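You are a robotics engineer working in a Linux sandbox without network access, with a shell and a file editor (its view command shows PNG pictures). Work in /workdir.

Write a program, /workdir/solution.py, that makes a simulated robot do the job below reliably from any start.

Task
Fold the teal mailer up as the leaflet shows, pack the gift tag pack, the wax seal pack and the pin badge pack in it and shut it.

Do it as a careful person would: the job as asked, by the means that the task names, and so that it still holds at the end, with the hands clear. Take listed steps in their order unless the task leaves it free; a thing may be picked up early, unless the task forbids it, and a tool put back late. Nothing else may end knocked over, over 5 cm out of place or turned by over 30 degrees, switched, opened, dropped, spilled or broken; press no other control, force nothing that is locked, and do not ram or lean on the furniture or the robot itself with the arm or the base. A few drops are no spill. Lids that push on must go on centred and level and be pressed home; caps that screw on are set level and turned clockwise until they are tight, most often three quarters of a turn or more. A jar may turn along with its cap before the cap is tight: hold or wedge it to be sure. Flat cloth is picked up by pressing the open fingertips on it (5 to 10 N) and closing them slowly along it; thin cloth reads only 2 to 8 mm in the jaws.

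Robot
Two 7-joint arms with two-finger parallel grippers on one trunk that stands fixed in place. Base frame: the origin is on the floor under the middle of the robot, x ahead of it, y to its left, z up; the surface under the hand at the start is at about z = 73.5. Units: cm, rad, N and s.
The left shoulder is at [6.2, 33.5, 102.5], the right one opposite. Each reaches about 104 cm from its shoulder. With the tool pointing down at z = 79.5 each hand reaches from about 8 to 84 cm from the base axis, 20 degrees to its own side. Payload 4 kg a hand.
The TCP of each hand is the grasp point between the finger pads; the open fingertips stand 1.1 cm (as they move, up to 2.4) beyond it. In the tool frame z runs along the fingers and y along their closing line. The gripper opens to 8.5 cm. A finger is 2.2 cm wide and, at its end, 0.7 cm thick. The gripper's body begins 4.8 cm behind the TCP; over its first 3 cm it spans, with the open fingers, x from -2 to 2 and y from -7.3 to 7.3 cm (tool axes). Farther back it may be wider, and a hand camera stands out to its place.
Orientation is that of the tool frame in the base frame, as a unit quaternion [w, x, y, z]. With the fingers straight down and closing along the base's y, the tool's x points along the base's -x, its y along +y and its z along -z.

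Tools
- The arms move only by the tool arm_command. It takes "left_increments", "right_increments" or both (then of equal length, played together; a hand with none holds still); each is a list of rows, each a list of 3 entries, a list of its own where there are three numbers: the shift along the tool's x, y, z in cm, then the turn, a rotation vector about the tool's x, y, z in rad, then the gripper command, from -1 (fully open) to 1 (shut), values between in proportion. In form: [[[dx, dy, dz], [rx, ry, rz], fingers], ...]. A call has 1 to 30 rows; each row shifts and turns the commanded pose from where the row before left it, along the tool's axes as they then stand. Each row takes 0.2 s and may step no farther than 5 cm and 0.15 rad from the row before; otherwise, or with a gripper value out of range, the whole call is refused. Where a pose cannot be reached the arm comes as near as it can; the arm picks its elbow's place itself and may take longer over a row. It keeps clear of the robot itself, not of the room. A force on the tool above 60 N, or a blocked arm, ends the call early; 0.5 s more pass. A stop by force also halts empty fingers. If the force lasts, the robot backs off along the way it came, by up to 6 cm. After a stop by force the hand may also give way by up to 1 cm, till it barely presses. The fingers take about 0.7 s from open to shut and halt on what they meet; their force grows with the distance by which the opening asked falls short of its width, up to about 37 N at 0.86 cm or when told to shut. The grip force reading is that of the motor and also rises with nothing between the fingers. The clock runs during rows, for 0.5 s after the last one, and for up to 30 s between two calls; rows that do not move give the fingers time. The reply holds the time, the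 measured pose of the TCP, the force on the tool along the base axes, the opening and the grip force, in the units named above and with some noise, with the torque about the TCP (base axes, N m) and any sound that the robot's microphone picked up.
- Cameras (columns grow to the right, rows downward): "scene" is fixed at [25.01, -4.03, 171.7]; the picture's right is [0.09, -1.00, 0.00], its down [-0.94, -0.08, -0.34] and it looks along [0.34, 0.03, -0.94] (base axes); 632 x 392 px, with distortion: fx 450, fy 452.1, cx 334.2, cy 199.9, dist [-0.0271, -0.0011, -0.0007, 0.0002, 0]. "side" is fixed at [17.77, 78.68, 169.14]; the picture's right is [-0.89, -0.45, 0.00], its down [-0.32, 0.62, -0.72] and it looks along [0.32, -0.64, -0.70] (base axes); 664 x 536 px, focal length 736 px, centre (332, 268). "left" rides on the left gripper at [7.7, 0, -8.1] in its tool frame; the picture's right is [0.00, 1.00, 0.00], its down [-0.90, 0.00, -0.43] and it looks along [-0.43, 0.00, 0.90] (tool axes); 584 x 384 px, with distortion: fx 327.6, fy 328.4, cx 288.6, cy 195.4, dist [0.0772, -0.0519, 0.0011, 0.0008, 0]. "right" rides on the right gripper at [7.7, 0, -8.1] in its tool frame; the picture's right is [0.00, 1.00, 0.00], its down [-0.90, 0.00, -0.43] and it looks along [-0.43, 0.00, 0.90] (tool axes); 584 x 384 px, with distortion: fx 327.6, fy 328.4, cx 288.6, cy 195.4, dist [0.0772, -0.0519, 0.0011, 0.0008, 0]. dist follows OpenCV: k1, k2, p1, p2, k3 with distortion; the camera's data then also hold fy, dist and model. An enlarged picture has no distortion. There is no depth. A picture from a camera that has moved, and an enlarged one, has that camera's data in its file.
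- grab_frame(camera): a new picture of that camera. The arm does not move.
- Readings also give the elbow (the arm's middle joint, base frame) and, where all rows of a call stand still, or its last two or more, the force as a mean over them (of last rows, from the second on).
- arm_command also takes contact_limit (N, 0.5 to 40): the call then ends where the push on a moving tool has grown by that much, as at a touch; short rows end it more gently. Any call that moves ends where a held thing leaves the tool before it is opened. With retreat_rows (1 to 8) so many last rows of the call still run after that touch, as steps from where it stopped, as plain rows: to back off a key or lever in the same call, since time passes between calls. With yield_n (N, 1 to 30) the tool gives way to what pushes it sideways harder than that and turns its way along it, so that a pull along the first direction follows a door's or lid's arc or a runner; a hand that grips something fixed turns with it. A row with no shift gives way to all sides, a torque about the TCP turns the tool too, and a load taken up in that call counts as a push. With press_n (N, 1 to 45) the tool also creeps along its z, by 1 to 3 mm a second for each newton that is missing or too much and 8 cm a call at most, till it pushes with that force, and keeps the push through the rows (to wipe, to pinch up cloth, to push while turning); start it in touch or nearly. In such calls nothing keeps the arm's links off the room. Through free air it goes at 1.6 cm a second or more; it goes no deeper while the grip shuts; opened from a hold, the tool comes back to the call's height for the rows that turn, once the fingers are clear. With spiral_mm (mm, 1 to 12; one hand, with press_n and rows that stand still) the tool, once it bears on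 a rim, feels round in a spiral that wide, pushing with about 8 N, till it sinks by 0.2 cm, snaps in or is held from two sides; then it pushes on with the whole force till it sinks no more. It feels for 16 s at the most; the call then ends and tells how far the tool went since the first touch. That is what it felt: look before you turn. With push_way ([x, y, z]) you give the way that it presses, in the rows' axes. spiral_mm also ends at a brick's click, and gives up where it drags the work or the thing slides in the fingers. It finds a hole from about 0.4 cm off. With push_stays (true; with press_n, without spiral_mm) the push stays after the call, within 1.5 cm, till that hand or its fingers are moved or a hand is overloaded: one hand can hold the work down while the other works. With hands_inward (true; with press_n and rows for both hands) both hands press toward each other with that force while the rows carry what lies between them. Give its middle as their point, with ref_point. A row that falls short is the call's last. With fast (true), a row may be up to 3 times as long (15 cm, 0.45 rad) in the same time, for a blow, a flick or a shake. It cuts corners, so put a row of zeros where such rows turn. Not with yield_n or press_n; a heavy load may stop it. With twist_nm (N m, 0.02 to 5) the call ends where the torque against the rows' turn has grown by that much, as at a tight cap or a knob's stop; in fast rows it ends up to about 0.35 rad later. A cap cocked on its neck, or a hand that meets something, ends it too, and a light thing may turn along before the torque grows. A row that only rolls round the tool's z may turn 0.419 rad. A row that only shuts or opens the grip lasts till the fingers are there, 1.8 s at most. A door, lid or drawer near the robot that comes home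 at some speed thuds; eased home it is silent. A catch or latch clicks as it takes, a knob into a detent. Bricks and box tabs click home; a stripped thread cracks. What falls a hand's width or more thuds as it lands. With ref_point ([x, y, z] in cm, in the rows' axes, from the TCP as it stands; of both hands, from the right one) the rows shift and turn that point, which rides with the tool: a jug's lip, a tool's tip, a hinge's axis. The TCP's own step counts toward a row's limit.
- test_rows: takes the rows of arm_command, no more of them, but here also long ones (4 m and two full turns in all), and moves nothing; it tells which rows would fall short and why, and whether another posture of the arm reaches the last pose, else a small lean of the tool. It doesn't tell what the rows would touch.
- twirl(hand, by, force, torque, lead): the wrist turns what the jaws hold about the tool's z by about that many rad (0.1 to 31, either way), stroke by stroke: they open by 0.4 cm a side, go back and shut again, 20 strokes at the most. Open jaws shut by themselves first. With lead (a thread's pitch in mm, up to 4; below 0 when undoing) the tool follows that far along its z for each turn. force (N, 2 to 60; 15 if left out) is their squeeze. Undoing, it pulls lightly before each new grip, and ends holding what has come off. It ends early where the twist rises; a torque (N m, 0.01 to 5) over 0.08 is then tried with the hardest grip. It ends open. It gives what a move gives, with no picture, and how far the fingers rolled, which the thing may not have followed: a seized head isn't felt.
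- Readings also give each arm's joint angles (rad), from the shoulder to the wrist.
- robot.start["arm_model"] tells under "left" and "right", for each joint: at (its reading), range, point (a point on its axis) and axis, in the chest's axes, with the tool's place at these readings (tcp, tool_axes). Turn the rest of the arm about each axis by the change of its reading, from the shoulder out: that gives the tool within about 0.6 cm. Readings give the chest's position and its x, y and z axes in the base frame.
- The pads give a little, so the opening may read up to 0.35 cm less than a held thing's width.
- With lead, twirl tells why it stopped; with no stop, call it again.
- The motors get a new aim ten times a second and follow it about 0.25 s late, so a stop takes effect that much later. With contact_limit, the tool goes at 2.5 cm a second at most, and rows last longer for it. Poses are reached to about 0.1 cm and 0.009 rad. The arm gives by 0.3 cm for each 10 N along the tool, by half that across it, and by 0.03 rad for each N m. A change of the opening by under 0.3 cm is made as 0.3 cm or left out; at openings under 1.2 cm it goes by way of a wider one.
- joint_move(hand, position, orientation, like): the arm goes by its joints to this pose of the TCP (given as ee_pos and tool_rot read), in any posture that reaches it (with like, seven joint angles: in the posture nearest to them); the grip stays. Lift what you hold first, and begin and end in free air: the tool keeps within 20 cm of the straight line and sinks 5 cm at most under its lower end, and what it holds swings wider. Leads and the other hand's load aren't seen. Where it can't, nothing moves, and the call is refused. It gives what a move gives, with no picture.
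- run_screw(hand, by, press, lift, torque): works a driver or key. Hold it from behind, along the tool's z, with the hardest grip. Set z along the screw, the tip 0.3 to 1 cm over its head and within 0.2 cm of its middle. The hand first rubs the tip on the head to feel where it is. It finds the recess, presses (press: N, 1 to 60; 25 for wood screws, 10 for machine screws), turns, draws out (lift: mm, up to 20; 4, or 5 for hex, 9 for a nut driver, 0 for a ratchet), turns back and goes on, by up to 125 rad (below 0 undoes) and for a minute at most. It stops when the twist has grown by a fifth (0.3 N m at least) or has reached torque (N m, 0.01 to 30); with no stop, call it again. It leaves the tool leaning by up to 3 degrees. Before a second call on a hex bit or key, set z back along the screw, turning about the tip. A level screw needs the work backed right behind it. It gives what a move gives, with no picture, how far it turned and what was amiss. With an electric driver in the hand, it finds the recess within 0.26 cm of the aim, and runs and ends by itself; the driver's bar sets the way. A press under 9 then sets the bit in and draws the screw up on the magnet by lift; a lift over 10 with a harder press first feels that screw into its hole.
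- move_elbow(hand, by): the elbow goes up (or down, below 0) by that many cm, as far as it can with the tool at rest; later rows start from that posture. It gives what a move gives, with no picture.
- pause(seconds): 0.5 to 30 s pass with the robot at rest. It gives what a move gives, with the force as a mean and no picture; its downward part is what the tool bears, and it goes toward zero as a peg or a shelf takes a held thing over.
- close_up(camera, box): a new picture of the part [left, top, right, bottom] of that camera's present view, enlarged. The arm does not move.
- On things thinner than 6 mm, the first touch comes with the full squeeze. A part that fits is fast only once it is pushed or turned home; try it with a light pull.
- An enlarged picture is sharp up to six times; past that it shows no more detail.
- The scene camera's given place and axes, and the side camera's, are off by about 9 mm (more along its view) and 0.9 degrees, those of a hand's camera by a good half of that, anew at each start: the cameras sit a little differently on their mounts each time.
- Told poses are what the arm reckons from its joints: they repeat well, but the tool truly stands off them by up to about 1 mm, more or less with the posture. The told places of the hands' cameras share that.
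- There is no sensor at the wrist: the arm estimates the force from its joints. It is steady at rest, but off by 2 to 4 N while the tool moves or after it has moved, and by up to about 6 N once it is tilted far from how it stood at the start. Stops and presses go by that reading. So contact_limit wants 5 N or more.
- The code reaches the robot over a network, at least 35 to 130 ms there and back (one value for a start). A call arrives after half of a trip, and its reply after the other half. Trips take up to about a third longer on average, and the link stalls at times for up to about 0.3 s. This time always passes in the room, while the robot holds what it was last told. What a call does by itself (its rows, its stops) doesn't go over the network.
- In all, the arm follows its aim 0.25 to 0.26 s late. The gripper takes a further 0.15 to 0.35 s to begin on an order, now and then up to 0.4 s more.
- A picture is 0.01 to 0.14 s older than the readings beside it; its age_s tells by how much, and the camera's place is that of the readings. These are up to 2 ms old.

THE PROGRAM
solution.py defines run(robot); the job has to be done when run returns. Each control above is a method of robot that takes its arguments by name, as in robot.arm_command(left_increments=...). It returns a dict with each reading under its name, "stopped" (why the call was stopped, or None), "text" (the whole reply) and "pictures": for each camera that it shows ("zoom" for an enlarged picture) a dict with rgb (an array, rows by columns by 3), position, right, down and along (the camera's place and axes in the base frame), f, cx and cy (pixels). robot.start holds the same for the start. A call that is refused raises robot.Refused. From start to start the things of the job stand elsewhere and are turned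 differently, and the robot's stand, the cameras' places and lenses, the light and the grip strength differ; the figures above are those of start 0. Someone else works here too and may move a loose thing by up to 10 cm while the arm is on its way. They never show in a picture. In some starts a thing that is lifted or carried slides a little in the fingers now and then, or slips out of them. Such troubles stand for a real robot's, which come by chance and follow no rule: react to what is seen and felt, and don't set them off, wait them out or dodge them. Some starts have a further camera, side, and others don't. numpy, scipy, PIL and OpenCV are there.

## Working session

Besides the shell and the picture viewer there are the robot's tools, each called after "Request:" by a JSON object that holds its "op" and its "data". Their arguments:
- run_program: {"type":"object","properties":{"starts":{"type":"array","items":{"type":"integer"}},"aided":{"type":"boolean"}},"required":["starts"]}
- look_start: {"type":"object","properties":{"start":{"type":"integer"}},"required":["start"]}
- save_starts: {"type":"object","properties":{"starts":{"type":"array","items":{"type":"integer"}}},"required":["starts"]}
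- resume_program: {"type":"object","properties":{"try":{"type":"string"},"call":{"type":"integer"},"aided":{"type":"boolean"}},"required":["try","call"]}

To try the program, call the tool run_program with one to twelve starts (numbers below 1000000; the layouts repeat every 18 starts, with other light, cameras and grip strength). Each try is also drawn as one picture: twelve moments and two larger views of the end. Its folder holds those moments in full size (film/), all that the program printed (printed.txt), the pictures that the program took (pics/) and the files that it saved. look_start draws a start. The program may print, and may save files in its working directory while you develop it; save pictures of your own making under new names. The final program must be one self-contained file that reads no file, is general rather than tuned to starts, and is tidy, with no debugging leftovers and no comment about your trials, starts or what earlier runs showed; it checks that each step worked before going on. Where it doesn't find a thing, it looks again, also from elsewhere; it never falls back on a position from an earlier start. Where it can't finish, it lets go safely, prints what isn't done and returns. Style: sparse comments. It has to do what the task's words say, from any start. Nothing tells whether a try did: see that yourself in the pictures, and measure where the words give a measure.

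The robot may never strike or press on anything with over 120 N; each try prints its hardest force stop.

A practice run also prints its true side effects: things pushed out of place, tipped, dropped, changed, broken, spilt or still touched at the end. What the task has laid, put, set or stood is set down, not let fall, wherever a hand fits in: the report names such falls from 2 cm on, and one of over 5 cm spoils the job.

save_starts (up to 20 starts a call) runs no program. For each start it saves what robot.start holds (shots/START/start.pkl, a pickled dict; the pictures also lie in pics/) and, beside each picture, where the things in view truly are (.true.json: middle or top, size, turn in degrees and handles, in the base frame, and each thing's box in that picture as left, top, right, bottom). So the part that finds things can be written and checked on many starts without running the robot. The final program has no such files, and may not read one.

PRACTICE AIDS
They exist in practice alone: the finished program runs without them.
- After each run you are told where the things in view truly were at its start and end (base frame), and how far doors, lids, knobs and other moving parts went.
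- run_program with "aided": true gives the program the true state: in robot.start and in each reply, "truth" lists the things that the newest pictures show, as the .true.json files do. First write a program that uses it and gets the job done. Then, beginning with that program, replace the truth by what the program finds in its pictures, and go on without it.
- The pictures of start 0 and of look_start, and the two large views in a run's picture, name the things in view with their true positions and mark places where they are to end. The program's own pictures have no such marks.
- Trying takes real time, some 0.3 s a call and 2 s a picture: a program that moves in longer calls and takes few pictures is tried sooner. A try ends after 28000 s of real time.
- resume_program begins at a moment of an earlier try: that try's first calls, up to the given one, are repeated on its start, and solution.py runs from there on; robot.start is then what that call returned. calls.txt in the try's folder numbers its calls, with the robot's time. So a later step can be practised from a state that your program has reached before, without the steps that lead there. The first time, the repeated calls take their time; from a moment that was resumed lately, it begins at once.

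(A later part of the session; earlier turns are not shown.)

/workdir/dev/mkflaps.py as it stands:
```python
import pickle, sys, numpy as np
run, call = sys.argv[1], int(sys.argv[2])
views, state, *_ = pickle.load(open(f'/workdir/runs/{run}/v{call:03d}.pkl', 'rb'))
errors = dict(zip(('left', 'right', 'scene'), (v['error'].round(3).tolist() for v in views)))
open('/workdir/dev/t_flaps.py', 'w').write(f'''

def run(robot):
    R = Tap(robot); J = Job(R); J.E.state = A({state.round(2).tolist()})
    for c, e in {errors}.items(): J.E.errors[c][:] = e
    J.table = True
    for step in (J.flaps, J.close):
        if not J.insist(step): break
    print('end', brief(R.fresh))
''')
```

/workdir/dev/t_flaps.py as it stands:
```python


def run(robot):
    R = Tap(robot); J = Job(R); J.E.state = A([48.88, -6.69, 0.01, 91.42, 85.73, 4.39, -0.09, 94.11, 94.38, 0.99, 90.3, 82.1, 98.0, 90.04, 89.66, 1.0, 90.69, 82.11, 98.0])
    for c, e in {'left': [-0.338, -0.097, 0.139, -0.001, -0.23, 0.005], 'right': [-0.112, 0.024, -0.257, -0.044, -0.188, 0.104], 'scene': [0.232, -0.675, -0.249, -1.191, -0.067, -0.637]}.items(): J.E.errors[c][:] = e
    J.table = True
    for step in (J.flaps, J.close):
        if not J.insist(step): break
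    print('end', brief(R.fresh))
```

```bash
cd /workdir; d=$(ls -d runs/* | tail -1); echo $d; cut -c1-250 $d/calls_full.txt | head -40
```

```text
runs/032_start54
## == flaps  #0 t=425
#1 flaps.hold_lid t=426.7 [48.9,-6.7,0] lbe=90 lfe=90 liw=98 low=90 lwt=82 row=90 rwt=80 |l [55.3 11.1 94. ] F[ 0  4 -1] w7.09 g0.1
#2 flaps.hold_lid t=429.3 [49.3,-6.5,0] bw=89 fw=90 lbe=90 lfe=90 liw=98 low=90 lwt=82 |l [55.2  1.4 88.4] F[0 3 0] w0.29 g18.0
#3 flaps.hold_lid t=430.7 [49.3,-6.5,0] bw=90 fw=90 lbe=90 lfe=90 liw=98 low=90 lwt=82 |l [55.1  1.4 88.4] F[ 1  4 12] w0.32 g18.8
#4 flaps.tuck t=433.3 [49.3,-6.5,0] bw=90 fw=90 lbe=90 lfe=90 liw=98 low=90 lwt=82 |l [55.1  1.4 88.4] F[ 1  4 12] w0.32 g18.7 |r [ 59.  -12.8  96.3] F[-1  1  0] w0.0 g17.1
#5 flaps.tuck t=435.1 [49.0,-6.4,-3] bw=91 lbe=90 lfe=90 liw=98 low=90 lwt=82 lid=4 rwt=80 tf=96 |l [54.6  1.2 88.4] F[-2  4 12] w0.44 g19.7 |r [ 51.3 -12.8  93.3] F[2 1 9] w0.0 g16.3
#6 flaps.tuck t=437.6 [49.3,-6.6,-1] bw=91 fw=90 lbe=90 lfe=90 liw=98 low=90 lwt=82 tf=47 |l [55.   1.3 88.4] F[ 1  3 11] w0.32 g18.1 |r [ 51.9 -29.2  95.3] F[-2  1  0] w6.99 g0.0
#7 flaps.wings t=439.8 [49.3,-6.6,-1] bw=91 lbe=90 liw=98 low=90 lwt=82 rbe=90 rwt=80 tf=47 |l [55.   1.3 88.4] F[ 2  3 10] w0.32 g17.6 |r [ 58.1 -20.7  86.8] F[-1  1  0] w1.27 g0.1
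#8 flaps.wings t=442.5 [49.3,-6.6,0] bw=91 lbe=90 lwt=82 rbe=90 riw=99 rlw=143 row=90 rwt=80 tf=47 |l [55.   1.3 88.4] F[ 1  4 10] w0.29 g18.2 |r [ 54.  -14.   86.8] F[-3  1  1] w3.08 g0.1
#9 wings.free_lid t=447.3 [49.5,-6.3,0] bw=90 fw=90 rbe=90 rfe=90 riw=99 rlw=137 row=90 rwt=80 tf=47 |l [47.9 17.7 93.4] F[ 1  4 -1] w7.05 g0.0
#10 flaps.wings t=449.5 [49.5,-6.3,0] bw=90 lbe=90 lwt=82 rbe=90 riw=99 rlw=136 row=90 rwt=80 tf=47 |l [58.2  7.3 86.8] F[0 4 0] w1.31 g0.0
#11 flaps.wings t=453.5 [49.2,-7.2,1] lbe=90 liw=98 llw=172 lwt=82 rbe=90 riw=99 rlw=146 row=90 rwt=80 tf=47 |l [54.9  0.6 86.8] F[0 4 0] w0.72 g9.8 |r [ 54.  -14.   86.8] F[-2  0  1] w3.08 g0.5
#12 flaps.wings t=456.8 [49.2,-7.9,-3] lfe=90 liw=98 llw=91 low=90 lwt=82 rbe=90 rfe=90 riw=99 rlw=93 row=90 rwt=80 |l [47.9 17.8 93.3] F[ 0  4 -1] w6.84 g0.1 |r [ 47.9 -31.2  93.3] F[-1  3  0] w6.99 g0.0
## look #16 t=458 [49.1 -7.8 -3.3] 0.00 tf=49 llw=95(91) rlw=100(93) err[-0.1  0.1 -0.3] rlw+7
## == close  #16 t=458
#17 close.backstop t=462.8 [49.2,-7.9,-3] bw=90 fw=90 lbe=90 lfe=90 liw=98 llw=91 low=90 lwt=82 rlw=93 tf=47 |l [58.2 -1.9 80.5] F[0 3 0] w0.0 g17.8
#18 close.shut t=465.5 [49.2,-7.9,-3] bw=90 fw=90 lbe=90 lfe=90 liw=98 llw=91 low=90 lwt=82 rlw=93 tf=47 |r [57.8 -4.3 98.5] F[ 0  0 -1] w8.15 g0.0
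#19 close.shut t=466.7 [49.2,-7.9,-3] bw=90 fw=90 lbe=90 lfe=90 liw=98 llw=91 low=90 lwt=82 rlw=93 tf=47 |r [57.6 -4.3 95.2] F[-1  1  0] w8.15 g0.0
#20 close.shut t=468.1 [49.2,-7.9,-3] bw=91 fw=90 lbe=90 lfe=90 liw=98 llw=91 low=90 lwt=82 lid=10 rlw=92 tf=61 |r [54.7 -4.2 93.5] F[1 1 2] w8.21 g0.1
#21 close.shut t=469.3 [49.2,-7.9,-3] bw=91 fw=90 lbe=90 lfe=90 liw=98 llw=91 low=90 lwt=82 lid=23 rlw=92 tf=86 |r [51.5 -4.  91.5] F[0 0 3] w7.05 g1.5
#22 close.shut t=470.5 [50.0,-7.9,-4] bw=91 fw=90 lbe=90 lfe=90 liw=98 llw=91 low=90 lwt=82 lid=38 rlw=92 tf=98 |r [49.  -3.7 89.3] F[-1  2  3] w5.43 g1.1
#23 close.shut t=471.7 [50.0,-7.9,-4] bw=91 fw=90 lbe=90 lfe=90 liw=98 llw=91 low=90 lwt=82 lid=46 rlw=92 tf=111 |r [47.6 -3.7 87.4] F[-1  1  3] w4.28 g1.2
#24 close.shut t=472.7 [50.0,-7.9,-4] bw=91 fw=90 lbe=90 lfe=90 liw=98 llw=91 low=90 lwt=82 lid=54 rlw=92 tf=122 |r [47.  -3.7 85.8] F[1 1 3] w3.51 g8.4
#25 close.shut t=474.2 [50.0,-7.9,-4] bw=91 fw=90 lbe=90 lfe=90 liw=98 llw=91 low=90 lwt=82 lid=63 rlw=92 tf=114 |r [46.6 -3.6 84.3] F[-2  1  2] w4.24 g4.1
#26 close.shut t=475.8 [49.5,-7.9,-3] bw=91 fw=90 lbe=90 lfe=90 liw=98 llw=91 low=90 lwt=82 lid=84 rlw=92 tf=96 |r [46.4 -3.7 83.3] F[2 0 0] w4.6 g0.4
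#27 shut.press t=477.6 [49.5,-7.9,-3] bw=91 fw=89 lbe=90 lfe=90 liw=98 llw=91 low=90 lwt=82 lid=91 rlw=92 tf=88 |r [46.5 -3.6 82.3] F[ 1 -2  6] w4.67 g1.6
#28 shut.rise t=478.4 [49.5,-7.9,-3] bw=91 fw=89 lbe=90 lfe=90 liw=98 llw=91 low=90 lwt=82 lid=91 rwt=80 tf=88 |r [46.3 -3.7 86. ] F[1 0 0] w4.6 g0.0
#29 close.shut t=482.9 [49.5,-7.9,-3] lfe=90 liw=98 llw=91 low=90 lwt=82 rbe=90 rfe=90 riw=99 rlw=92 row=90 rwt=80 |l [49.6 16.7 93.3] F[2 4 0] w7.05 g0.1 |r [ 46.8 -32.2  93.3] F[-2  1  0] w7.05 g0.2
## look #33 t=484 [49.4 -8.  -3.2] 0.00 lid=84 tf=90 err[-0.1 -0.1 -0.2] rlw+7
## end [49.5,-7.9,-3] lfe=90 liw=98 llw=91 low=90 lwt=82 rbe=90 rfe=90 riw=99 rlw=92 row=90 rwt=80
```

```bash
cd /workdir; python3 dev/mkflaps.py 031_start57 263 && ./B tap t_flaps
```

```text
1427 solution.py
```

Request:
{"op": "resume_program", "data": {"try": "031_start57", "call": 263, "aided": true}}

```text
start 57: the program ran to its end; ended at 503 s after 33 calls; force stops 0; side effects: none; picture: runs/033_start57/film.png
truly, at the start (base frame, cm): teal mailer middle [54.8, -1.0, 73.6], turned -91.0 degrees; gift tag pack middle [45.9, 23.4, 74.3], turned 98.0 degrees; teal mailer inside top [55.2, -1.0, 73.8], turned -91.0 degrees; wax seal pack middle [45.0, -24.2, 74.3], turned 81.0 degrees; pin badge pack middle [75.5, -23.2, 74.3], turned 86.0 degrees; teal mailer right inner wall middle [54.4, -20.4, 73.6], turned to 0.0 degrees (shut 90.0, open 0.0); folded white t-shirt middle [57.1, -45.9, 78.7], turned -90.0 degrees; teal mailer left inner wall middle [55.2, 18.4, 73.6], turned to 0.0 degrees (shut 90.0, open 0.0); teal mailer left wall top middle [55.1, 15.0, 73.6], turned to 0.0 degrees (shut 90.0, open 0.0); teal mailer right wall top middle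 [54.4, -17.0, 73.6], turned to 0.0 degrees (shut 90.0, open 0.0); teal mailer left outer wall middle [55.1, 11.5, 73.6], turned to -0.0 degrees (shut 90.0, open 0.0); teal mailer left front ear middle [46.1, 10.8, 73.6], turned to -0.0 degrees (shut 90.0, open 0.0); teal mailer right front ear middle [45.6, -12.4, 73.6], turned to -0.0 degrees (shut 90.0, open 0.0); folded white t-shirt middle [57.7, -46.5, 76.6], turned -89.0 degrees; teal mailer right outer wall middle [54.5, -13.5, 73.6], turned to -0.0 degrees (shut 90.0, open 0.0); folded white t-shirt middle [58.0, -46.0, 74.5], turned -91.0 degrees
truly, at the end (base frame, cm): teal mailer middle [50.5, -2.9, 73.6], turned -92.0 degrees; gift tag pack middle [51.3, -2.6, 74.6], turned -3.0 degrees; teal mailer inside top [50.9, -2.9, 73.8], turned -92.0 degrees; wax seal pack middle [51.0, -2.9, 76.2], turned 178.0 degrees; teal mailer right wall top middle [50.2, -11.9, 80.0], turned to 79.7 degrees (shut 90.0, open 0.0); teal mailer left wall top middle [50.9, 6.1, 80.0], turned to 80.6 degrees (shut 90.0, open 0.0); teal mailer right outer wall middle [50.2, -12.2, 76.8], turned to 89.7 degrees (shut 90.0, open 0.0); teal mailer left outer wall middle [50.9, 6.5, 76.8], turned to 89.6 degrees (shut 90.0, open 0.0); teal mailer right front ear middle [46.9, -11.7, 76.7], turned to 89.5 degrees (shut 90.0, open 0.0); teal mailer right inner wall middle [50.2, -11.5, 77.0], turned to 99.6 degrees (shut 90.0, open 0.0); teal mailer left front ear middle [47.6, 6.3, 76.7], turned to 89.5 degrees (shut 90.0, open 0.0); teal mailer right lid wing middle [50.3, -11.0, 77.4], turned to 91.8 degrees (shut 90.0, open 0.0); teal mailer left inner wall middle [50.9, 5.8, 77.0], turned to 98.7 degrees (shut 90.0, open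 0.0); teal mailer left lid wing middle [51.0, 5.3, 77.4], turned to 91.1 degrees (shut 90.0, open 0.0); teal mailer right back ear middle [53.4, -12.0, 76.6], turned to 89.5 degrees (shut 90.0, open 0.0); teal mailer left back ear middle [54.1, 6.0, 76.6], turned to 89.5 degrees (shut 90.0, open 0.0)
truly, parts that move: teal mailer right inner wall turns from 90 (shut) to 0 (open) degrees: 0 at the start, 0 to 110 on the way, 99.6 at the end; teal mailer left inner wall turns from 90 (shut) to 0 (open) degrees: 0 at the start, 0 to 110.6 on the way, 98.7 at the end; teal mailer left wall top turns from 90 (shut) to 0 (open) degrees: 0 at the start, 0 to 99.5 on the way, 80.6 at the end; teal mailer right wall top turns from 90 (shut) to 0 (open) degrees: 0 at the start, -0.6 to 98.5 on the way, 79.7 at the end; teal mailer left outer wall turns from 90 (shut) to 0 (open) degrees: -0 at the start, -9.5 to 90.4 on the way, 89.6 at the end; teal mailer left front ear turns from 90 (shut) to 0 (open) degrees: -0 at the start, -46.5 to 172 on the way, 89.5 at the end; teal mailer right front ear turns from 90 (shut) to 0 (open) degrees: -0 at the start, -46.5 to 171.3 on the way, 89.5 at the end; teal mailer right outer wall turns from 90 (shut) to 0 (open) degrees: -0 at the start, -0.1 to 90.9 on the way, 89.7 at the end
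```

```bash
cd /workdir; d=$(ls -d runs/* | tail -1); echo $d; sed -E 's/ (lbe|lfe|liw|low|lwt|rbe|rfe|riw|row|rwt|fw)=[0-9]+//g' $d/calls_full.txt | grep -v "close\.\|shut\." | cut -c1-200 | head -40
```

```text
runs/033_start57
## == flaps  #0 t=440
#1 flaps.hold_lid t=442.5 [49.5,-1.5,0] |l [55.8 16.4 94.1] F[-1  0 -3] w7.12 g0.1
#2 flaps.hold_lid t=445.9 [49.9,-1.4,0] bw=90 |l [55.9  6.6 88.5] F[ 1  0 -3] w0.29 g15.2
#3 flaps.hold_lid t=447.3 [49.9,-1.4,0] bw=90 |l [55.7  6.6 88.4] F[1 0 7] w0.33 g15.2
#4 flaps.tuck t=450.0 [49.9,-1.4,0] bw=90 |l [55.7  6.6 88.4] F[1 0 7] w0.33 g15.0 |r [59.9 -7.6 96.4] F[1 3 0] w0.0 g16.2
#5 flaps.tuck t=451.8 [49.8,-1.2,-5] bw=91 lid=7 tf=86 |l [55.2  6.4 88.3] F[-5  1  7] w0.6 g18.9 |r [52.1 -7.5 93.4] F[ 3  2 12] w0.0 g10.3
#6 flaps.tuck t=454.4 [49.8,-1.4,-1] bw=91 tf=43 |l [55.6  6.5 88.3] F[ 0 -1  7] w0.33 g15.3 |r [ 52.6 -23.9  95.3] F[-1  1  1] w7.09 g0.0
#7 flaps.wings t=456.6 [49.8,-1.4,-1] bw=91 tf=43 |l [55.6  6.5 88.3] F[ 0 -1  7] w0.33 g15.4 |r [ 58.9 -15.5  86.8] F[1 2 0] w1.33 g0.1
#8 flaps.wings t=459.4 [49.8,-1.5,0] bw=91 rlw=147 tf=43 |r [54.8 -8.8 86.8] F[-1  0 -1] w3.08 g0.7
#9 wings.free_lid t=464.0 [50.2,-1.2,1] bw=90 rlw=138 tf=43 |l [48.5 23.  93.3] F[ 0  0 -2] w6.99 g0.0
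#10 flaps.wings t=466.4 [50.2,-1.1,1] bw=90 rlw=137 tf=43 |l [58.7 12.6 86.9] F[ 1 -1 -3] w1.27 g0.1
#11 flaps.wings t=470.4 [49.9,-2.0,2] llw=172 rlw=146 tf=42 |l [55.5  5.8 86.8] F[ 0 -1 -3] w0.72 g7.4 |r [54.8 -8.8 86.8] F[-1  1  0] w3.04 g0.7
#12 flaps.wings t=473.6 [50.1,-2.8,-2] llw=91 rlw=92 tf=42 |l [48.4 23.  93.2] F[ 1  1 -4] w6.88 g0.0 |r [ 48.7 -25.9  93.4] F[ 0  1 -1] w6.99 g0.2
## look #16 t=475 [50.1 -2.8 -2.5] 0.00 tf=44(42) llw=95(91) rlw=105(92) err[ 0.   0.  -0.5] rlw+13
## == close  #16 t=475
## look #33 t=502 [50.6 -2.9 -2.2] 0.00 lid=84 tf=85 err[ 0.1  0.  -0.2] rlw+13
## end [50.5,-2.9,-2] llw=91 rlw=92
```

```bash
cd /workdir; ./B; grep -nE "open\(|pickle|truth|print\(" solution.py; md5sum solution.py; cp solution.py old/solution_clean_034.py
```

```text
1322 solution.py
1006:                print('Trouble:', trouble)
1319:                print('Trouble:', trouble)
1320:            print('Not done:', '; '.join(what for what, *_ in steps[i:]))
1322:    print('The mailer is folded, packed and shut.')
5b33d9992541d1f7e4f8dd66afb30259  solution.py
```

Request:
{"op": "run_program", "data": {"starts": [58,60,62,63,64,65,69,71,88,85]}}

```text
start 58: the program ran to its end; ended at 446 s after 280 calls; force stops 0; side effects: none; picture: runs/034_start58/film.png
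truly, at the start (base frame, cm): teal mailer middle [56.6, 4.8, 73.6], turned -106.0 degrees; gift tag pack middle [64.3, 37.4, 74.3], turned 115.0 degrees; teal mailer inside top [57.0, 4.7, 73.8], turned -106.0 degrees; wax seal pack middle [63.1, -18.0, 74.3], turned 123.0 degrees; pin badge pack middle [87.7, -16.4, 74.3], turned 68.0 degrees; teal mailer right inner wall middle [51.2, -13.8, 73.6], turned to 0.0 degrees (shut 90.0, open 0.0); teal mailer right wall top middle [52.2, -10.5, 73.6], turned to 0.0 degrees (shut 90.0, open 0.0); folded white t-shirt middle [62.1, -35.9, 78.7], turned -90.0 degrees; teal mailer right outer wall middle [53.1, -7.2, 73.6], turned to -0.0 degrees (shut 90.0, open 0.0); folded white t-shirt middle [62.7, -36.5, 76.6], turned -89.0 degrees; teal mailer right back ear middle [61.9, -8.8, 73.6], turned to 0.0 degrees (shut 90.0, open 0.0); teal mailer right front ear middle [44.8, -3.8, 73.6], turned to -0.0 degrees (shut 90.0, open 0.0); folded white t-shirt middle [63.0, -36.0, 74.5], turned -91.0 degrees; teal mailer left front ear middle [51.3, 18.5, 73.6], turned to -0.0 degrees (shut 90.0, open 0.0); teal mailer left wall top middle [61.1, 20.2, 73.6], turned to 0.0 degrees (shut 90.0, open 0.0); teal mailer left inner wall middle [62.0, 23.5, 73.6], turned to 0.0 degrees (shut 90.0, open 0.0)
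truly, at the end (base frame, cm): teal mailer middle [52.9, 7.5, 73.6], turned -91.0 degrees; gift tag pack middle [53.5, 7.6, 74.6], turned -1.0 degrees; wax seal pack middle [53.3, 6.9, 76.2], turned 178.0 degrees; pin badge pack middle [53.3, 7.2, 77.8], turned 179.0 degrees; teal mailer left wall top middle [53.1, 16.5, 80.0], turned to 80.5 degrees (shut 90.0, open 0.0); teal mailer right wall top middle [52.7, -1.6, 80.0], turned to 80.4 degrees (shut 90.0, open 0.0); teal mailer left outer wall middle [53.1, 16.8, 76.8], turned to 89.6 degrees (shut 90.0, open 0.0); teal mailer right outer wall middle [52.7, -1.9, 76.8], turned to 89.6 degrees (shut 90.0, open 0.0); teal mailer left front ear middle [49.7, 16.5, 76.7], turned to 89.5 degrees (shut 90.0, open 0.0); teal mailer left inner wall middle [53.0, 16.1, 77.0], turned to 98.8 degrees (shut 90.0, open 0.0); teal mailer left lid wing middle [53.1, 15.6, 77.4], turned to 90.3 degrees (shut 90.0, open 0.0); teal mailer right front ear middle [49.4, -1.5, 76.7], turned to 89.5 degrees (shut 90.0, open 0.0); teal mailer right inner wall middle [52.7, -1.2, 77.0], turned to 98.9 degrees (shut 90.0, open 0.0); teal mailer right lid wing middle [52.8, -0.7, 77.4], turned to 92.1 degrees (shut 90.0, open 0.0); teal mailer left back ear middle [56.3, 16.4, 76.6], turned to 89.5 degrees (shut 90.0, open 0.0); teal mailer right back ear middle [55.9, -1.6, 76.6], turned to 89.5 degrees (shut 90.0, open 0.0)
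truly, parts that move: teal mailer right inner wall turns from 90 (shut) to 0 (open) degrees: 0 at the start, -0.2 to 102.2 on the way, 98.9 at the end; teal mailer right wall top turns from 90 (shut) to 0 (open) degrees: 0 at the start, -0.4 to 99.3 on the way, 80.4 at the end; teal mailer right outer wall turns from 90 (shut) to 0 (open) degrees: -0 at the start, -0.1 to 91 on the way, 89.6 at the end; teal mailer right back ear turns from 90 (shut) to 0 (open) degrees: 0 at the start, -31.4 to 169.4 on the way, 89.5 at the end; teal mailer right front ear turns from 90 (shut) to 0 (open) degrees: -0 at the start, -37.8 to 172 on the way, 89.5 at the end; teal mailer left front ear turns from 90 (shut) to 0 (open) degrees: -0 at the start, -37.7 to 171.9 on the way, 89.5 at the end; teal mailer left wall top turns from 90 (shut) to 0 (open) degrees: 0 at the start, 0 to 99.4 on the way, 80.5 at the end; teal mailer left inner wall turns from 90 (shut) to 0 (open) degrees: 0 at the start, 0 to 104 on the way, 98.8 at the end
The mailer is folded, packed and shut.

start 60: the program ran to its end; ended at 465 s after 294 calls; force stops 0; side effects: none; picture: runs/034_start60/film.png
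truly, at the start (base frame, cm): teal mailer middle [56.0, 4.6, 73.6], turned -84.0 degrees; gift tag pack middle [66.2, 27.4, 74.3], turned -81.0 degrees; teal mailer inside top [56.4, 4.6, 73.8], turned -84.0 degrees; wax seal pack middle [65.1, -24.0, 74.3], turned -29.0 degrees; pin badge pack middle [78.5, -13.6, 74.3], turned -56.0 degrees; teal mailer right inner wall middle [58.0, -14.8, 73.6], turned to 0.0 degrees (shut 90.0, open 0.0); teal mailer right wall top middle [57.6, -11.3, 73.6], turned to 0.0 degrees (shut 90.0, open 0.0); teal mailer right front ear middle [48.3, -7.9, 73.6], turned to -0.0 degrees (shut 90.0, open 0.0); teal mailer right outer wall middle [57.3, -7.9, 73.6], turned to -0.0 degrees (shut 90.0, open 0.0); folded white t-shirt middle [62.1, -40.9, 78.7], turned -90.0 degrees; teal mailer left inner wall middle [54.0, 23.9, 73.6], turned to 0.0 degrees (shut 90.0, open 0.0); teal mailer left wall top middle [54.3, 20.5, 73.6], turned to 0.0 degrees (shut 90.0, open 0.0); folded white t-shirt middle [62.7, -41.5, 76.6], turned -89.0 degrees; teal mailer left front ear middle [45.9, 15.2, 73.6], turned to -0.0 degrees (shut 90.0, open 0.0); teal mailer left outer wall middle [54.7, 17.0, 73.6], turned to -0.0 degrees (shut 90.0, open 0.0); teal mailer right back ear middle [66.0, -6.1, 73.6], turned to 0.0 degrees (shut 90.0, open 0.0)
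truly, at the end (base frame, cm): teal mailer middle [53.2, 4.6, 73.6], turned -91.0 degrees; gift tag pack middle [53.8, 4.8, 74.6], turned 179.0 degrees; teal mailer inside top [53.6, 4.6, 73.8], turned -91.0 degrees; wax seal pack middle [53.7, 4.2, 76.2], turned 1.0 degrees; pin badge pack middle [53.9, 4.3, 77.8], turned 0.0 degrees; teal mailer left wall top middle [53.3, 13.6, 80.0], turned to 79.9 degrees (shut 90.0, open 0.0); teal mailer right wall top middle [53.0, -4.5, 80.0], turned to 79.6 degrees (shut 90.0, open 0.0); teal mailer right outer wall middle [53.0, -4.8, 76.8], turned to 89.7 degrees (shut 90.0, open 0.0); teal mailer left outer wall middle [53.3, 13.9, 76.8], turned to 89.6 degrees (shut 90.0, open 0.0); teal mailer right front ear middle [49.7, -4.4, 76.7], turned to 89.5 degrees (shut 90.0, open 0.0); teal mailer left front ear middle [50.0, 13.6, 76.7], turned to 89.5 degrees (shut 90.0, open 0.0); teal mailer right inner wall middle [53.0, -4.1, 77.0], turned to 99.7 degrees (shut 90.0, open 0.0); teal mailer left inner wall middle [53.3, 13.2, 77.0], turned to 99.3 degrees (shut 90.0, open 0.0); teal mailer left lid wing middle [53.3, 12.7, 77.4], turned to 90.7 degrees (shut 90.0, open 0.0); teal mailer right lid wing middle [53.1, -3.5, 77.4], turned to 92.7 degrees (shut 90.0, open 0.0); teal mailer left back ear middle [56.5, 13.5, 76.6], turned to 89.5 degrees (shut 90.0, open 0.0)
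truly, parts that move: teal mailer right inner wall turns from 90 (shut) to 0 (open) degrees: 0 at the start, 0 to 104.6 on the way, 99.7 at the end; teal mailer right wall top turns from 90 (shut) to 0 (open) degrees: 0 at the start, -0.5 to 99.2 on the way, 79.6 at the end; teal mailer right front ear turns from 90 (shut) to 0 (open) degrees: -0 at the start, -41.2 to 170.9 on the way, 89.5 at the end; teal mailer right outer wall turns from 90 (shut) to 0 (open) degrees: -0 at the start, -0.1 to 90.9 on the way, 89.7 at the end; teal mailer left inner wall turns from 90 (shut) to 0 (open) degrees: 0 at the start, 0 to 109.3 on the way, 99.3 at the end; teal mailer left wall top turns from 90 (shut) to 0 (open) degrees: 0 at the start, 0 to 99.5 on the way, 79.9 at the end; teal mailer left front ear turns from 90 (shut) to 0 (open) degrees: -0 at the start, -41.2 to 172 on the way, 89.5 at the end; teal mailer left outer wall turns from 90 (shut) to 0 (open) degrees: -0 at the start, -11.5 to 90.5 on the way, 89.6 at the end
The mailer is folded, packed and shut.

start 62: the program ran to its end; ended at 453 s after 282 calls; force stops 0; side effects: none; picture: runs/034_start62/film.png
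truly, at the start (base frame, cm): teal mailer middle [45.2, -2.8, 73.6], turned -85.0 degrees; gift tag pack middle [40.5, 25.2, 74.3], turned -15.0 degrees; teal mailer inside top [45.6, -2.7, 73.8], turned -85.0 degrees; wax seal pack middle [61.8, -23.1, 74.3], turned 89.0 degrees; pin badge pack middle [73.5, -19.3, 74.3], turned 100.0 degrees; folded white t-shirt middle [52.1, -45.9, 78.7], turned -90.0 degrees; folded white t-shirt middle [52.7, -46.5, 76.6], turned -89.0 degrees; teal mailer left back ear middle [53.1, 9.6, 73.6], turned to 0.0 degrees (shut 90.0, open 0.0); teal mailer right inner wall middle [46.9, -22.1, 73.6], turned to 0.0 degrees (shut 90.0, open 0.0); teal mailer left wall top middle [43.8, 13.2, 73.6], turned to 0.0 degrees (shut 90.0, open 0.0); teal mailer left outer wall middle [44.2, 9.7, 73.6], turned to -0.0 degrees (shut 90.0, open 0.0); folded white t-shirt middle [53.0, -46.1, 74.5], turned -91.0 degrees; teal mailer left inner wall middle [43.5, 16.6, 73.6], turned to 0.0 degrees (shut 90.0, open 0.0); teal mailer left lid wing middle [62.3, 9.3, 73.6], turned to 0.0 degrees (shut 90.0, open 0.0); teal mailer right wall top middle [46.6, -18.7, 73.6], turned to 0.0 degrees (shut 90.0, open 0.0); teal mailer back wall middle [54.3, -2.0, 73.6], turned to -0.0 degrees (shut 90.0, open 0.0)
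truly, at the end (base frame, cm): teal mailer middle [47.2, -2.3, 73.6], turned -90.0 degrees; gift tag pack middle [47.9, -2.1, 74.6], turned -1.0 degrees; teal mailer inside top [47.6, -2.3, 73.8], turned -90.0 degrees; wax seal pack middle [47.8, -2.4, 76.2], turned -180.0 degrees; pin badge pack middle [47.9, -2.5, 77.8], turned -180.0 degrees; teal mailer left wall top middle [47.2, 6.7, 80.0], turned to 80.2 degrees (shut 90.0, open 0.0); teal mailer right wall top middle [47.2, -11.3, 80.0], turned to 81.2 degrees (shut 90.0, open 0.0); teal mailer left outer wall middle [47.2, 7.1, 76.8], turned to 89.6 degrees (shut 90.0, open 0.0); teal mailer right outer wall middle [47.2, -11.6, 76.8], turned to 89.6 degrees (shut 90.0, open 0.0); teal mailer right front ear middle [43.9, -11.3, 76.7], turned to 89.5 degrees (shut 90.0, open 0.0); teal mailer left front ear middle [43.9, 6.7, 76.7], turned to 89.5 degrees (shut 90.0, open 0.0); teal mailer left inner wall middle [47.2, 6.4, 77.0], turned to 99.0 degrees (shut 90.0, open 0.0); teal mailer right inner wall middle [47.2, -10.9, 77.0], turned to 98.0 degrees (shut 90.0, open 0.0); teal mailer left lid wing middle [47.2, 5.9, 77.4], turned to 91.1 degrees (shut 90.0, open 0.0); teal mailer right lid wing middle [47.3, -10.4, 77.4], turned to 92.2 degrees (shut 90.0, open 0.0); teal mailer left back ear middle [50.4, 6.7, 76.6], turned to 89.5 degrees (shut 90.0, open 0.0)
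truly, parts that move: teal mailer left back ear turns from 90 (shut) to 0 (open) degrees: 0 at the start, -35.7 to 171.6 on the way, 89.5 at the end; teal mailer right inner wall turns from 90 (shut) to 0 (open) degrees: 0 at the start, 0 to 99.4 on the way, 98 at the end; teal mailer left wall top turns from 90 (shut) to 0 (open) degrees: 0 at the start, 0 to 99.4 on the way, 80.2 at the end; teal mailer left outer wall turns from 90 (shut) to 0 (open) degrees: -0 at the start, -11.6 to 90.5 on the way, 89.6 at the end; teal mailer left inner wall turns from 90 (shut) to 0 (open) degrees: 0 at the start, 0 to 113.7 on the way, 99 at the end; teal mailer left lid wing turns from 90 (shut) to 0 (open) degrees: 0 at the start, -0.9 to 172 on the way, 91.1 at the end; teal mailer right wall top turns from 90 (shut) to 0 (open) degrees: 0 at the start, -0.5 to 98.4 on the way, 81.2 at the end; teal mailer back wall turns from 90 (shut) to 0 (open) degrees: -0 at the start, -0 to 150.8 on the way, 91.2 at the end
Trouble: no hold of the pack
The mailer is folded, packed and shut.

start 63: the program ran to its end; ended at 465 s after 299 calls; force stops 0; side effects: none; picture: runs/034_start63/film.png
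truly, at the start (base frame, cm): teal mailer middle [49.4, -8.1, 73.6], turned -95.0 degrees; gift tag pack middle [73.8, 13.2, 74.3], turned 45.0 degrees; teal mailer inside top [49.8, -8.1, 73.8], turned -95.0 degrees; wax seal pack middle [62.0, -32.3, 74.3], turned 172.0 degrees; pin badge pack middle [77.8, -27.4, 74.3], turned 72.0 degrees; teal mailer left wall top middle [50.9, 7.8, 73.6], turned to 0.0 degrees (shut 90.0, open 0.0); teal mailer left inner wall middle [51.2, 11.2, 73.6], turned to 0.0 degrees (shut 90.0, open 0.0); teal mailer left outer wall middle [50.5, 4.4, 73.6], turned to -0.0 degrees (shut 90.0, open 0.0); teal mailer right inner wall middle [47.6, -27.4, 73.6], turned to 0.0 degrees (shut 90.0, open 0.0); teal mailer left back ear middle [59.3, 2.7, 73.6], turned to 0.0 degrees (shut 90.0, open 0.0); teal mailer right wall top middle [47.9, -24.0, 73.6], turned to 0.0 degrees (shut 90.0, open 0.0); teal mailer right back ear middle [57.2, -20.5, 73.6], turned to 0.0 degrees (shut 90.0, open 0.0); teal mailer right outer wall middle [48.2, -20.5, 73.6], turned to -0.0 degrees (shut 90.0, open 0.0); teal mailer left front ear middle [41.6, 4.3, 73.6], turned to -0.0 degrees (shut 90.0, open 0.0); folded white t-shirt middle [57.1, -50.9, 78.7], turned -90.0 degrees; teal mailer right lid wing middle [66.3, -20.3, 73.6], turned to 0.0 degrees (shut 90.0, open 0.0)
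truly, at the end (base frame, cm): teal mailer middle [49.8, -7.4, 73.6], turned -92.0 degrees; gift tag pack middle [50.5, -6.9, 74.6], turned -1.0 degrees; teal mailer inside top [50.2, -7.4, 73.8], turned -92.0 degrees; pin badge pack middle [50.7, -7.6, 77.8], turned 179.0 degrees; teal mailer right wall top middle [49.6, -16.4, 80.0], turned to 80.1 degrees (shut 90.0, open 0.0); teal mailer left wall top middle [50.1, 1.6, 80.0], turned to 81.9 degrees (shut 90.0, open 0.0); teal mailer right outer wall middle [49.6, -16.8, 76.8], turned to 89.6 degrees (shut 90.0, open 0.0); teal mailer left outer wall middle [50.1, 1.9, 76.8], turned to 89.6 degrees (shut 90.0, open 0.0); teal mailer right front ear middle [46.3, -16.3, 76.7], turned to 89.5 degrees (shut 90.0, open 0.0); teal mailer right inner wall middle [49.6, -16.1, 77.0], turned to 99.2 degrees (shut 90.0, open 0.0); teal mailer right lid wing middle [49.7, -15.5, 77.4], turned to 92.6 degrees (shut 90.0, open 0.0); teal mailer left front ear middle [46.8, 1.7, 76.7], turned to 89.5 degrees (shut 90.0, open 0.0); teal mailer left inner wall middle [50.1, 1.2, 76.9], turned to 97.4 degrees (shut 90.0, open 0.0); teal mailer left lid wing middle [50.1, 0.7, 77.4], turned to 90.9 degrees (shut 90.0, open 0.0); teal mailer right back ear middle [52.8, -16.5, 76.6], turned to 89.5 degrees (shut 90.0, open 0.0); teal mailer left back ear middle [53.3, 1.5, 76.6], turned to 89.5 degrees (shut 90.0, open 0.0)
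truly, parts that move: teal mailer left wall top turns from 90 (shut) to 0 (open) degrees: 0 at the start, 0 to 99.6 on the way, 81.9 at the end; teal mailer left inner wall turns from 90 (shut) to 0 (open) degrees: 0 at the start, 0 to 107.8 on the way, 97.4 at the end; teal mailer left outer wall turns from 90 (shut) to 0 (open) degrees: -0 at the start, -10.1 to 90.5 on the way, 89.6 at the end; teal mailer right inner wall turns from 90 (shut) to 0 (open) degrees: 0 at the start, 0 to 101 on the way, 99.2 at the end; teal mailer left back ear turns from 90 (shut) to 0 (open) degrees: 0 at the start, -35.5 to 171.5 on the way, 89.5 at the end; teal mailer right wall top turns from 90 (shut) to 0 (open) degrees: 0 at the start, -0.5 to 99.3 on the way, 80.1 at the end; teal mailer right back ear turns from 90 (shut) to 0 (open) degrees: 0 at the start, -35.5 to 169 on the way, 89.5 at the end; teal mailer right outer wall turns from 90 (shut) to 0 (open) degrees: -0 at the start, -0.1 to 90.8 on the way, 89.6 at the end
Trouble: no hold of the pack
The mailer is folded, packed and shut.

start 64: the program ran to its end; ended at 453 s after 282 calls; force stops 0; side effects: none; picture: runs/034_start64/film.png
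truly, at the start (base frame, cm): teal mailer middle [49.5, -3.9, 73.6], turned -86.0 degrees; gift tag pack middle [40.7, 24.9, 74.3], turned 108.0 degrees; teal mailer inside top [49.9, -3.9, 73.8], turned -86.0 degrees; wax seal pack middle [38.9, -29.4, 74.3], turned -120.0 degrees; pin badge pack middle [73.0, -27.6, 74.3], turned -76.0 degrees; teal mailer left wall top middle [48.3, 12.0, 73.6], turned to 0.0 degrees (shut 90.0, open 0.0); teal mailer left back ear middle [57.5, 8.3, 73.6], turned to 0.0 degrees (shut 90.0, open 0.0); teal mailer left outer wall middle [48.5, 8.6, 73.6], turned to -0.0 degrees (shut 90.0, open 0.0); teal mailer left inner wall middle [48.0, 15.5, 73.6], turned to 0.0 degrees (shut 90.0, open 0.0); teal mailer right inner wall middle [50.9, -23.3, 73.6], turned to 0.0 degrees (shut 90.0, open 0.0); teal mailer left lid wing middle [66.7, 7.9, 73.6], turned to 0.0 degrees (shut 90.0, open 0.0); teal mailer left front ear middle [39.7, 7.0, 73.6], turned to -0.0 degrees (shut 90.0, open 0.0); teal mailer right wall top middle [50.7, -19.8, 73.6], turned to 0.0 degrees (shut 90.0, open 0.0); teal mailer back wall middle [58.5, -3.2, 73.6], turned to -0.0 degrees (shut 90.0, open 0.0); teal mailer right outer wall middle [50.4, -16.4, 73.6], turned to -0.0 degrees (shut 90.0, open 0.0); teal mailer right front ear middle [41.4, -16.2, 73.6], turned to -0.0 degrees (shut 90.0, open 0.0)
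truly, at the end (base frame, cm): teal mailer middle [47.1, -4.9, 73.6], turned -90.0 degrees; gift tag pack middle [47.7, -4.9, 74.6], turned -1.0 degrees; teal mailer inside top [47.5, -4.9, 73.8], turned -90.0 degrees; wax seal pack middle [47.8, -5.6, 76.2], turned 0.0 degrees; teal mailer left wall top middle [47.2, 4.1, 80.0], turned to 80.0 degrees (shut 90.0, open 0.0); teal mailer right wall top middle [47.1, -13.9, 80.0], turned to 80.5 degrees (shut 90.0, open 0.0); teal mailer left outer wall middle [47.2, 4.5, 76.8], turned to 89.6 degrees (shut 90.0, open 0.0); teal mailer right outer wall middle [47.1, -14.2, 76.8], turned to 89.6 degrees (shut 90.0, open 0.0); teal mailer left inner wall middle [47.2, 3.7, 77.0], turned to 99.3 degrees (shut 90.0, open 0.0); teal mailer left front ear middle [43.9, 4.1, 76.7], turned to 89.5 degrees (shut 90.0, open 0.0); teal mailer left lid wing middle [47.2, 3.3, 77.4], turned to 91.4 degrees (shut 90.0, open 0.0); teal mailer right front ear middle [43.8, -13.9, 76.7], turned to 89.5 degrees (shut 90.0, open 0.0); teal mailer right inner wall middle [47.1, -13.5, 77.0], turned to 98.7 degrees (shut 90.0, open 0.0); teal mailer right lid wing middle [47.1, -13.0, 77.4], turned to 91.5 degrees (shut 90.0, open 0.0); teal mailer left back ear middle [50.4, 4.1, 76.6], turned to 89.5 degrees (shut 90.0, open 0.0); teal mailer right back ear middle [50.3, -13.9, 76.6], turned to 89.5 degrees (shut 90.0, open 0.0)
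truly, parts that move: teal mailer left wall top turns from 90 (shut) to 0 (open) degrees: 0 at the start, 0 to 99.4 on the way, 80 at the end; teal mailer left back ear turns from 90 (shut) to 0 (open) degrees: 0 at the start, -33.1 to 170.4 on the way, 89.5 at the end; teal mailer left outer wall turns from 90 (shut) to 0 (open) degrees: -0 at the start, -11.7 to 90.5 on the way, 89.6 at the end; teal mailer left inner wall turns from 90 (shut) to 0 (open) degrees: 0 at the start, 0 to 113.9 on the way, 99.3 at the end; teal mailer right inner wall turns from 90 (shut) to 0 (open) degrees: 0 at the start, 0 to 99.2 on the way, 98.7 at the end; teal mailer left lid wing turns from 90 (shut) to 0 (open) degrees: 0 at the start, -0.7 to 172 on the way, 91.4 at the end; teal mailer left front ear turns from 90 (shut) to 0 (open) degrees: -0 at the start, -41.4 to 172 on the way, 89.5 at the end; teal mailer right wall top turns from 90 (shut) to 0 (open) degrees: 0 at the start, -0.5 to 98.2 on the way, 80.5 at the end
The mailer is folded, packed and shut.

start 65: the program ran to its end; ended at 498 s after 292 calls; force stops 0; side effects: none; picture: runs/034_start65/film.png
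truly, at the start (base frame, cm): teal mailer middle [56.9, -0.4, 73.6], turned -96.0 degrees; gift tag pack middle [60.1, 29.7, 74.3], turned 119.0 degrees; teal mailer inside top [57.3, -0.4, 73.8], turned -96.0 degrees; wax seal pack middle [78.6, -29.1, 74.3], turned 44.0 degrees; pin badge pack middle [78.5, -20.5, 74.3], turned 12.0 degrees; teal mailer left front ear middle [49.3, 12.1, 73.6], turned to -0.0 degrees (shut 90.0, open 0.0); teal mailer left wall top middle [58.6, 15.5, 73.6], turned to 0.0 degrees (shut 90.0, open 0.0); teal mailer left inner wall middle [59.0, 18.9, 73.6], turned to 0.0 degrees (shut 90.0, open 0.0); teal mailer left outer wall middle [58.2, 12.0, 73.6], turned to -0.0 degrees (shut 90.0, open 0.0); teal mailer left back ear middle [67.0, 10.2, 73.6], turned to 0.0 degrees (shut 90.0, open 0.0); teal mailer front wall middle [47.9, 0.6, 73.6], turned to 0.0 degrees (shut 90.0, open 0.0); teal mailer right inner wall middle [54.8, -19.7, 73.6], turned to 0.0 degrees (shut 90.0, open 0.0); teal mailer right wall top middle [55.2, -16.3, 73.6], turned to 0.0 degrees (shut 90.0, open 0.0); teal mailer right outer wall middle [55.5, -12.8, 73.6], turned to -0.0 degrees (shut 90.0, open 0.0); teal mailer right front ear middle [46.8, -11.0, 73.6], turned to -0.0 degrees (shut 90.0, open 0.0); teal mailer back wall middle [65.9, -1.4, 73.6], turned to -0.0 degrees (shut 90.0, open 0.0)
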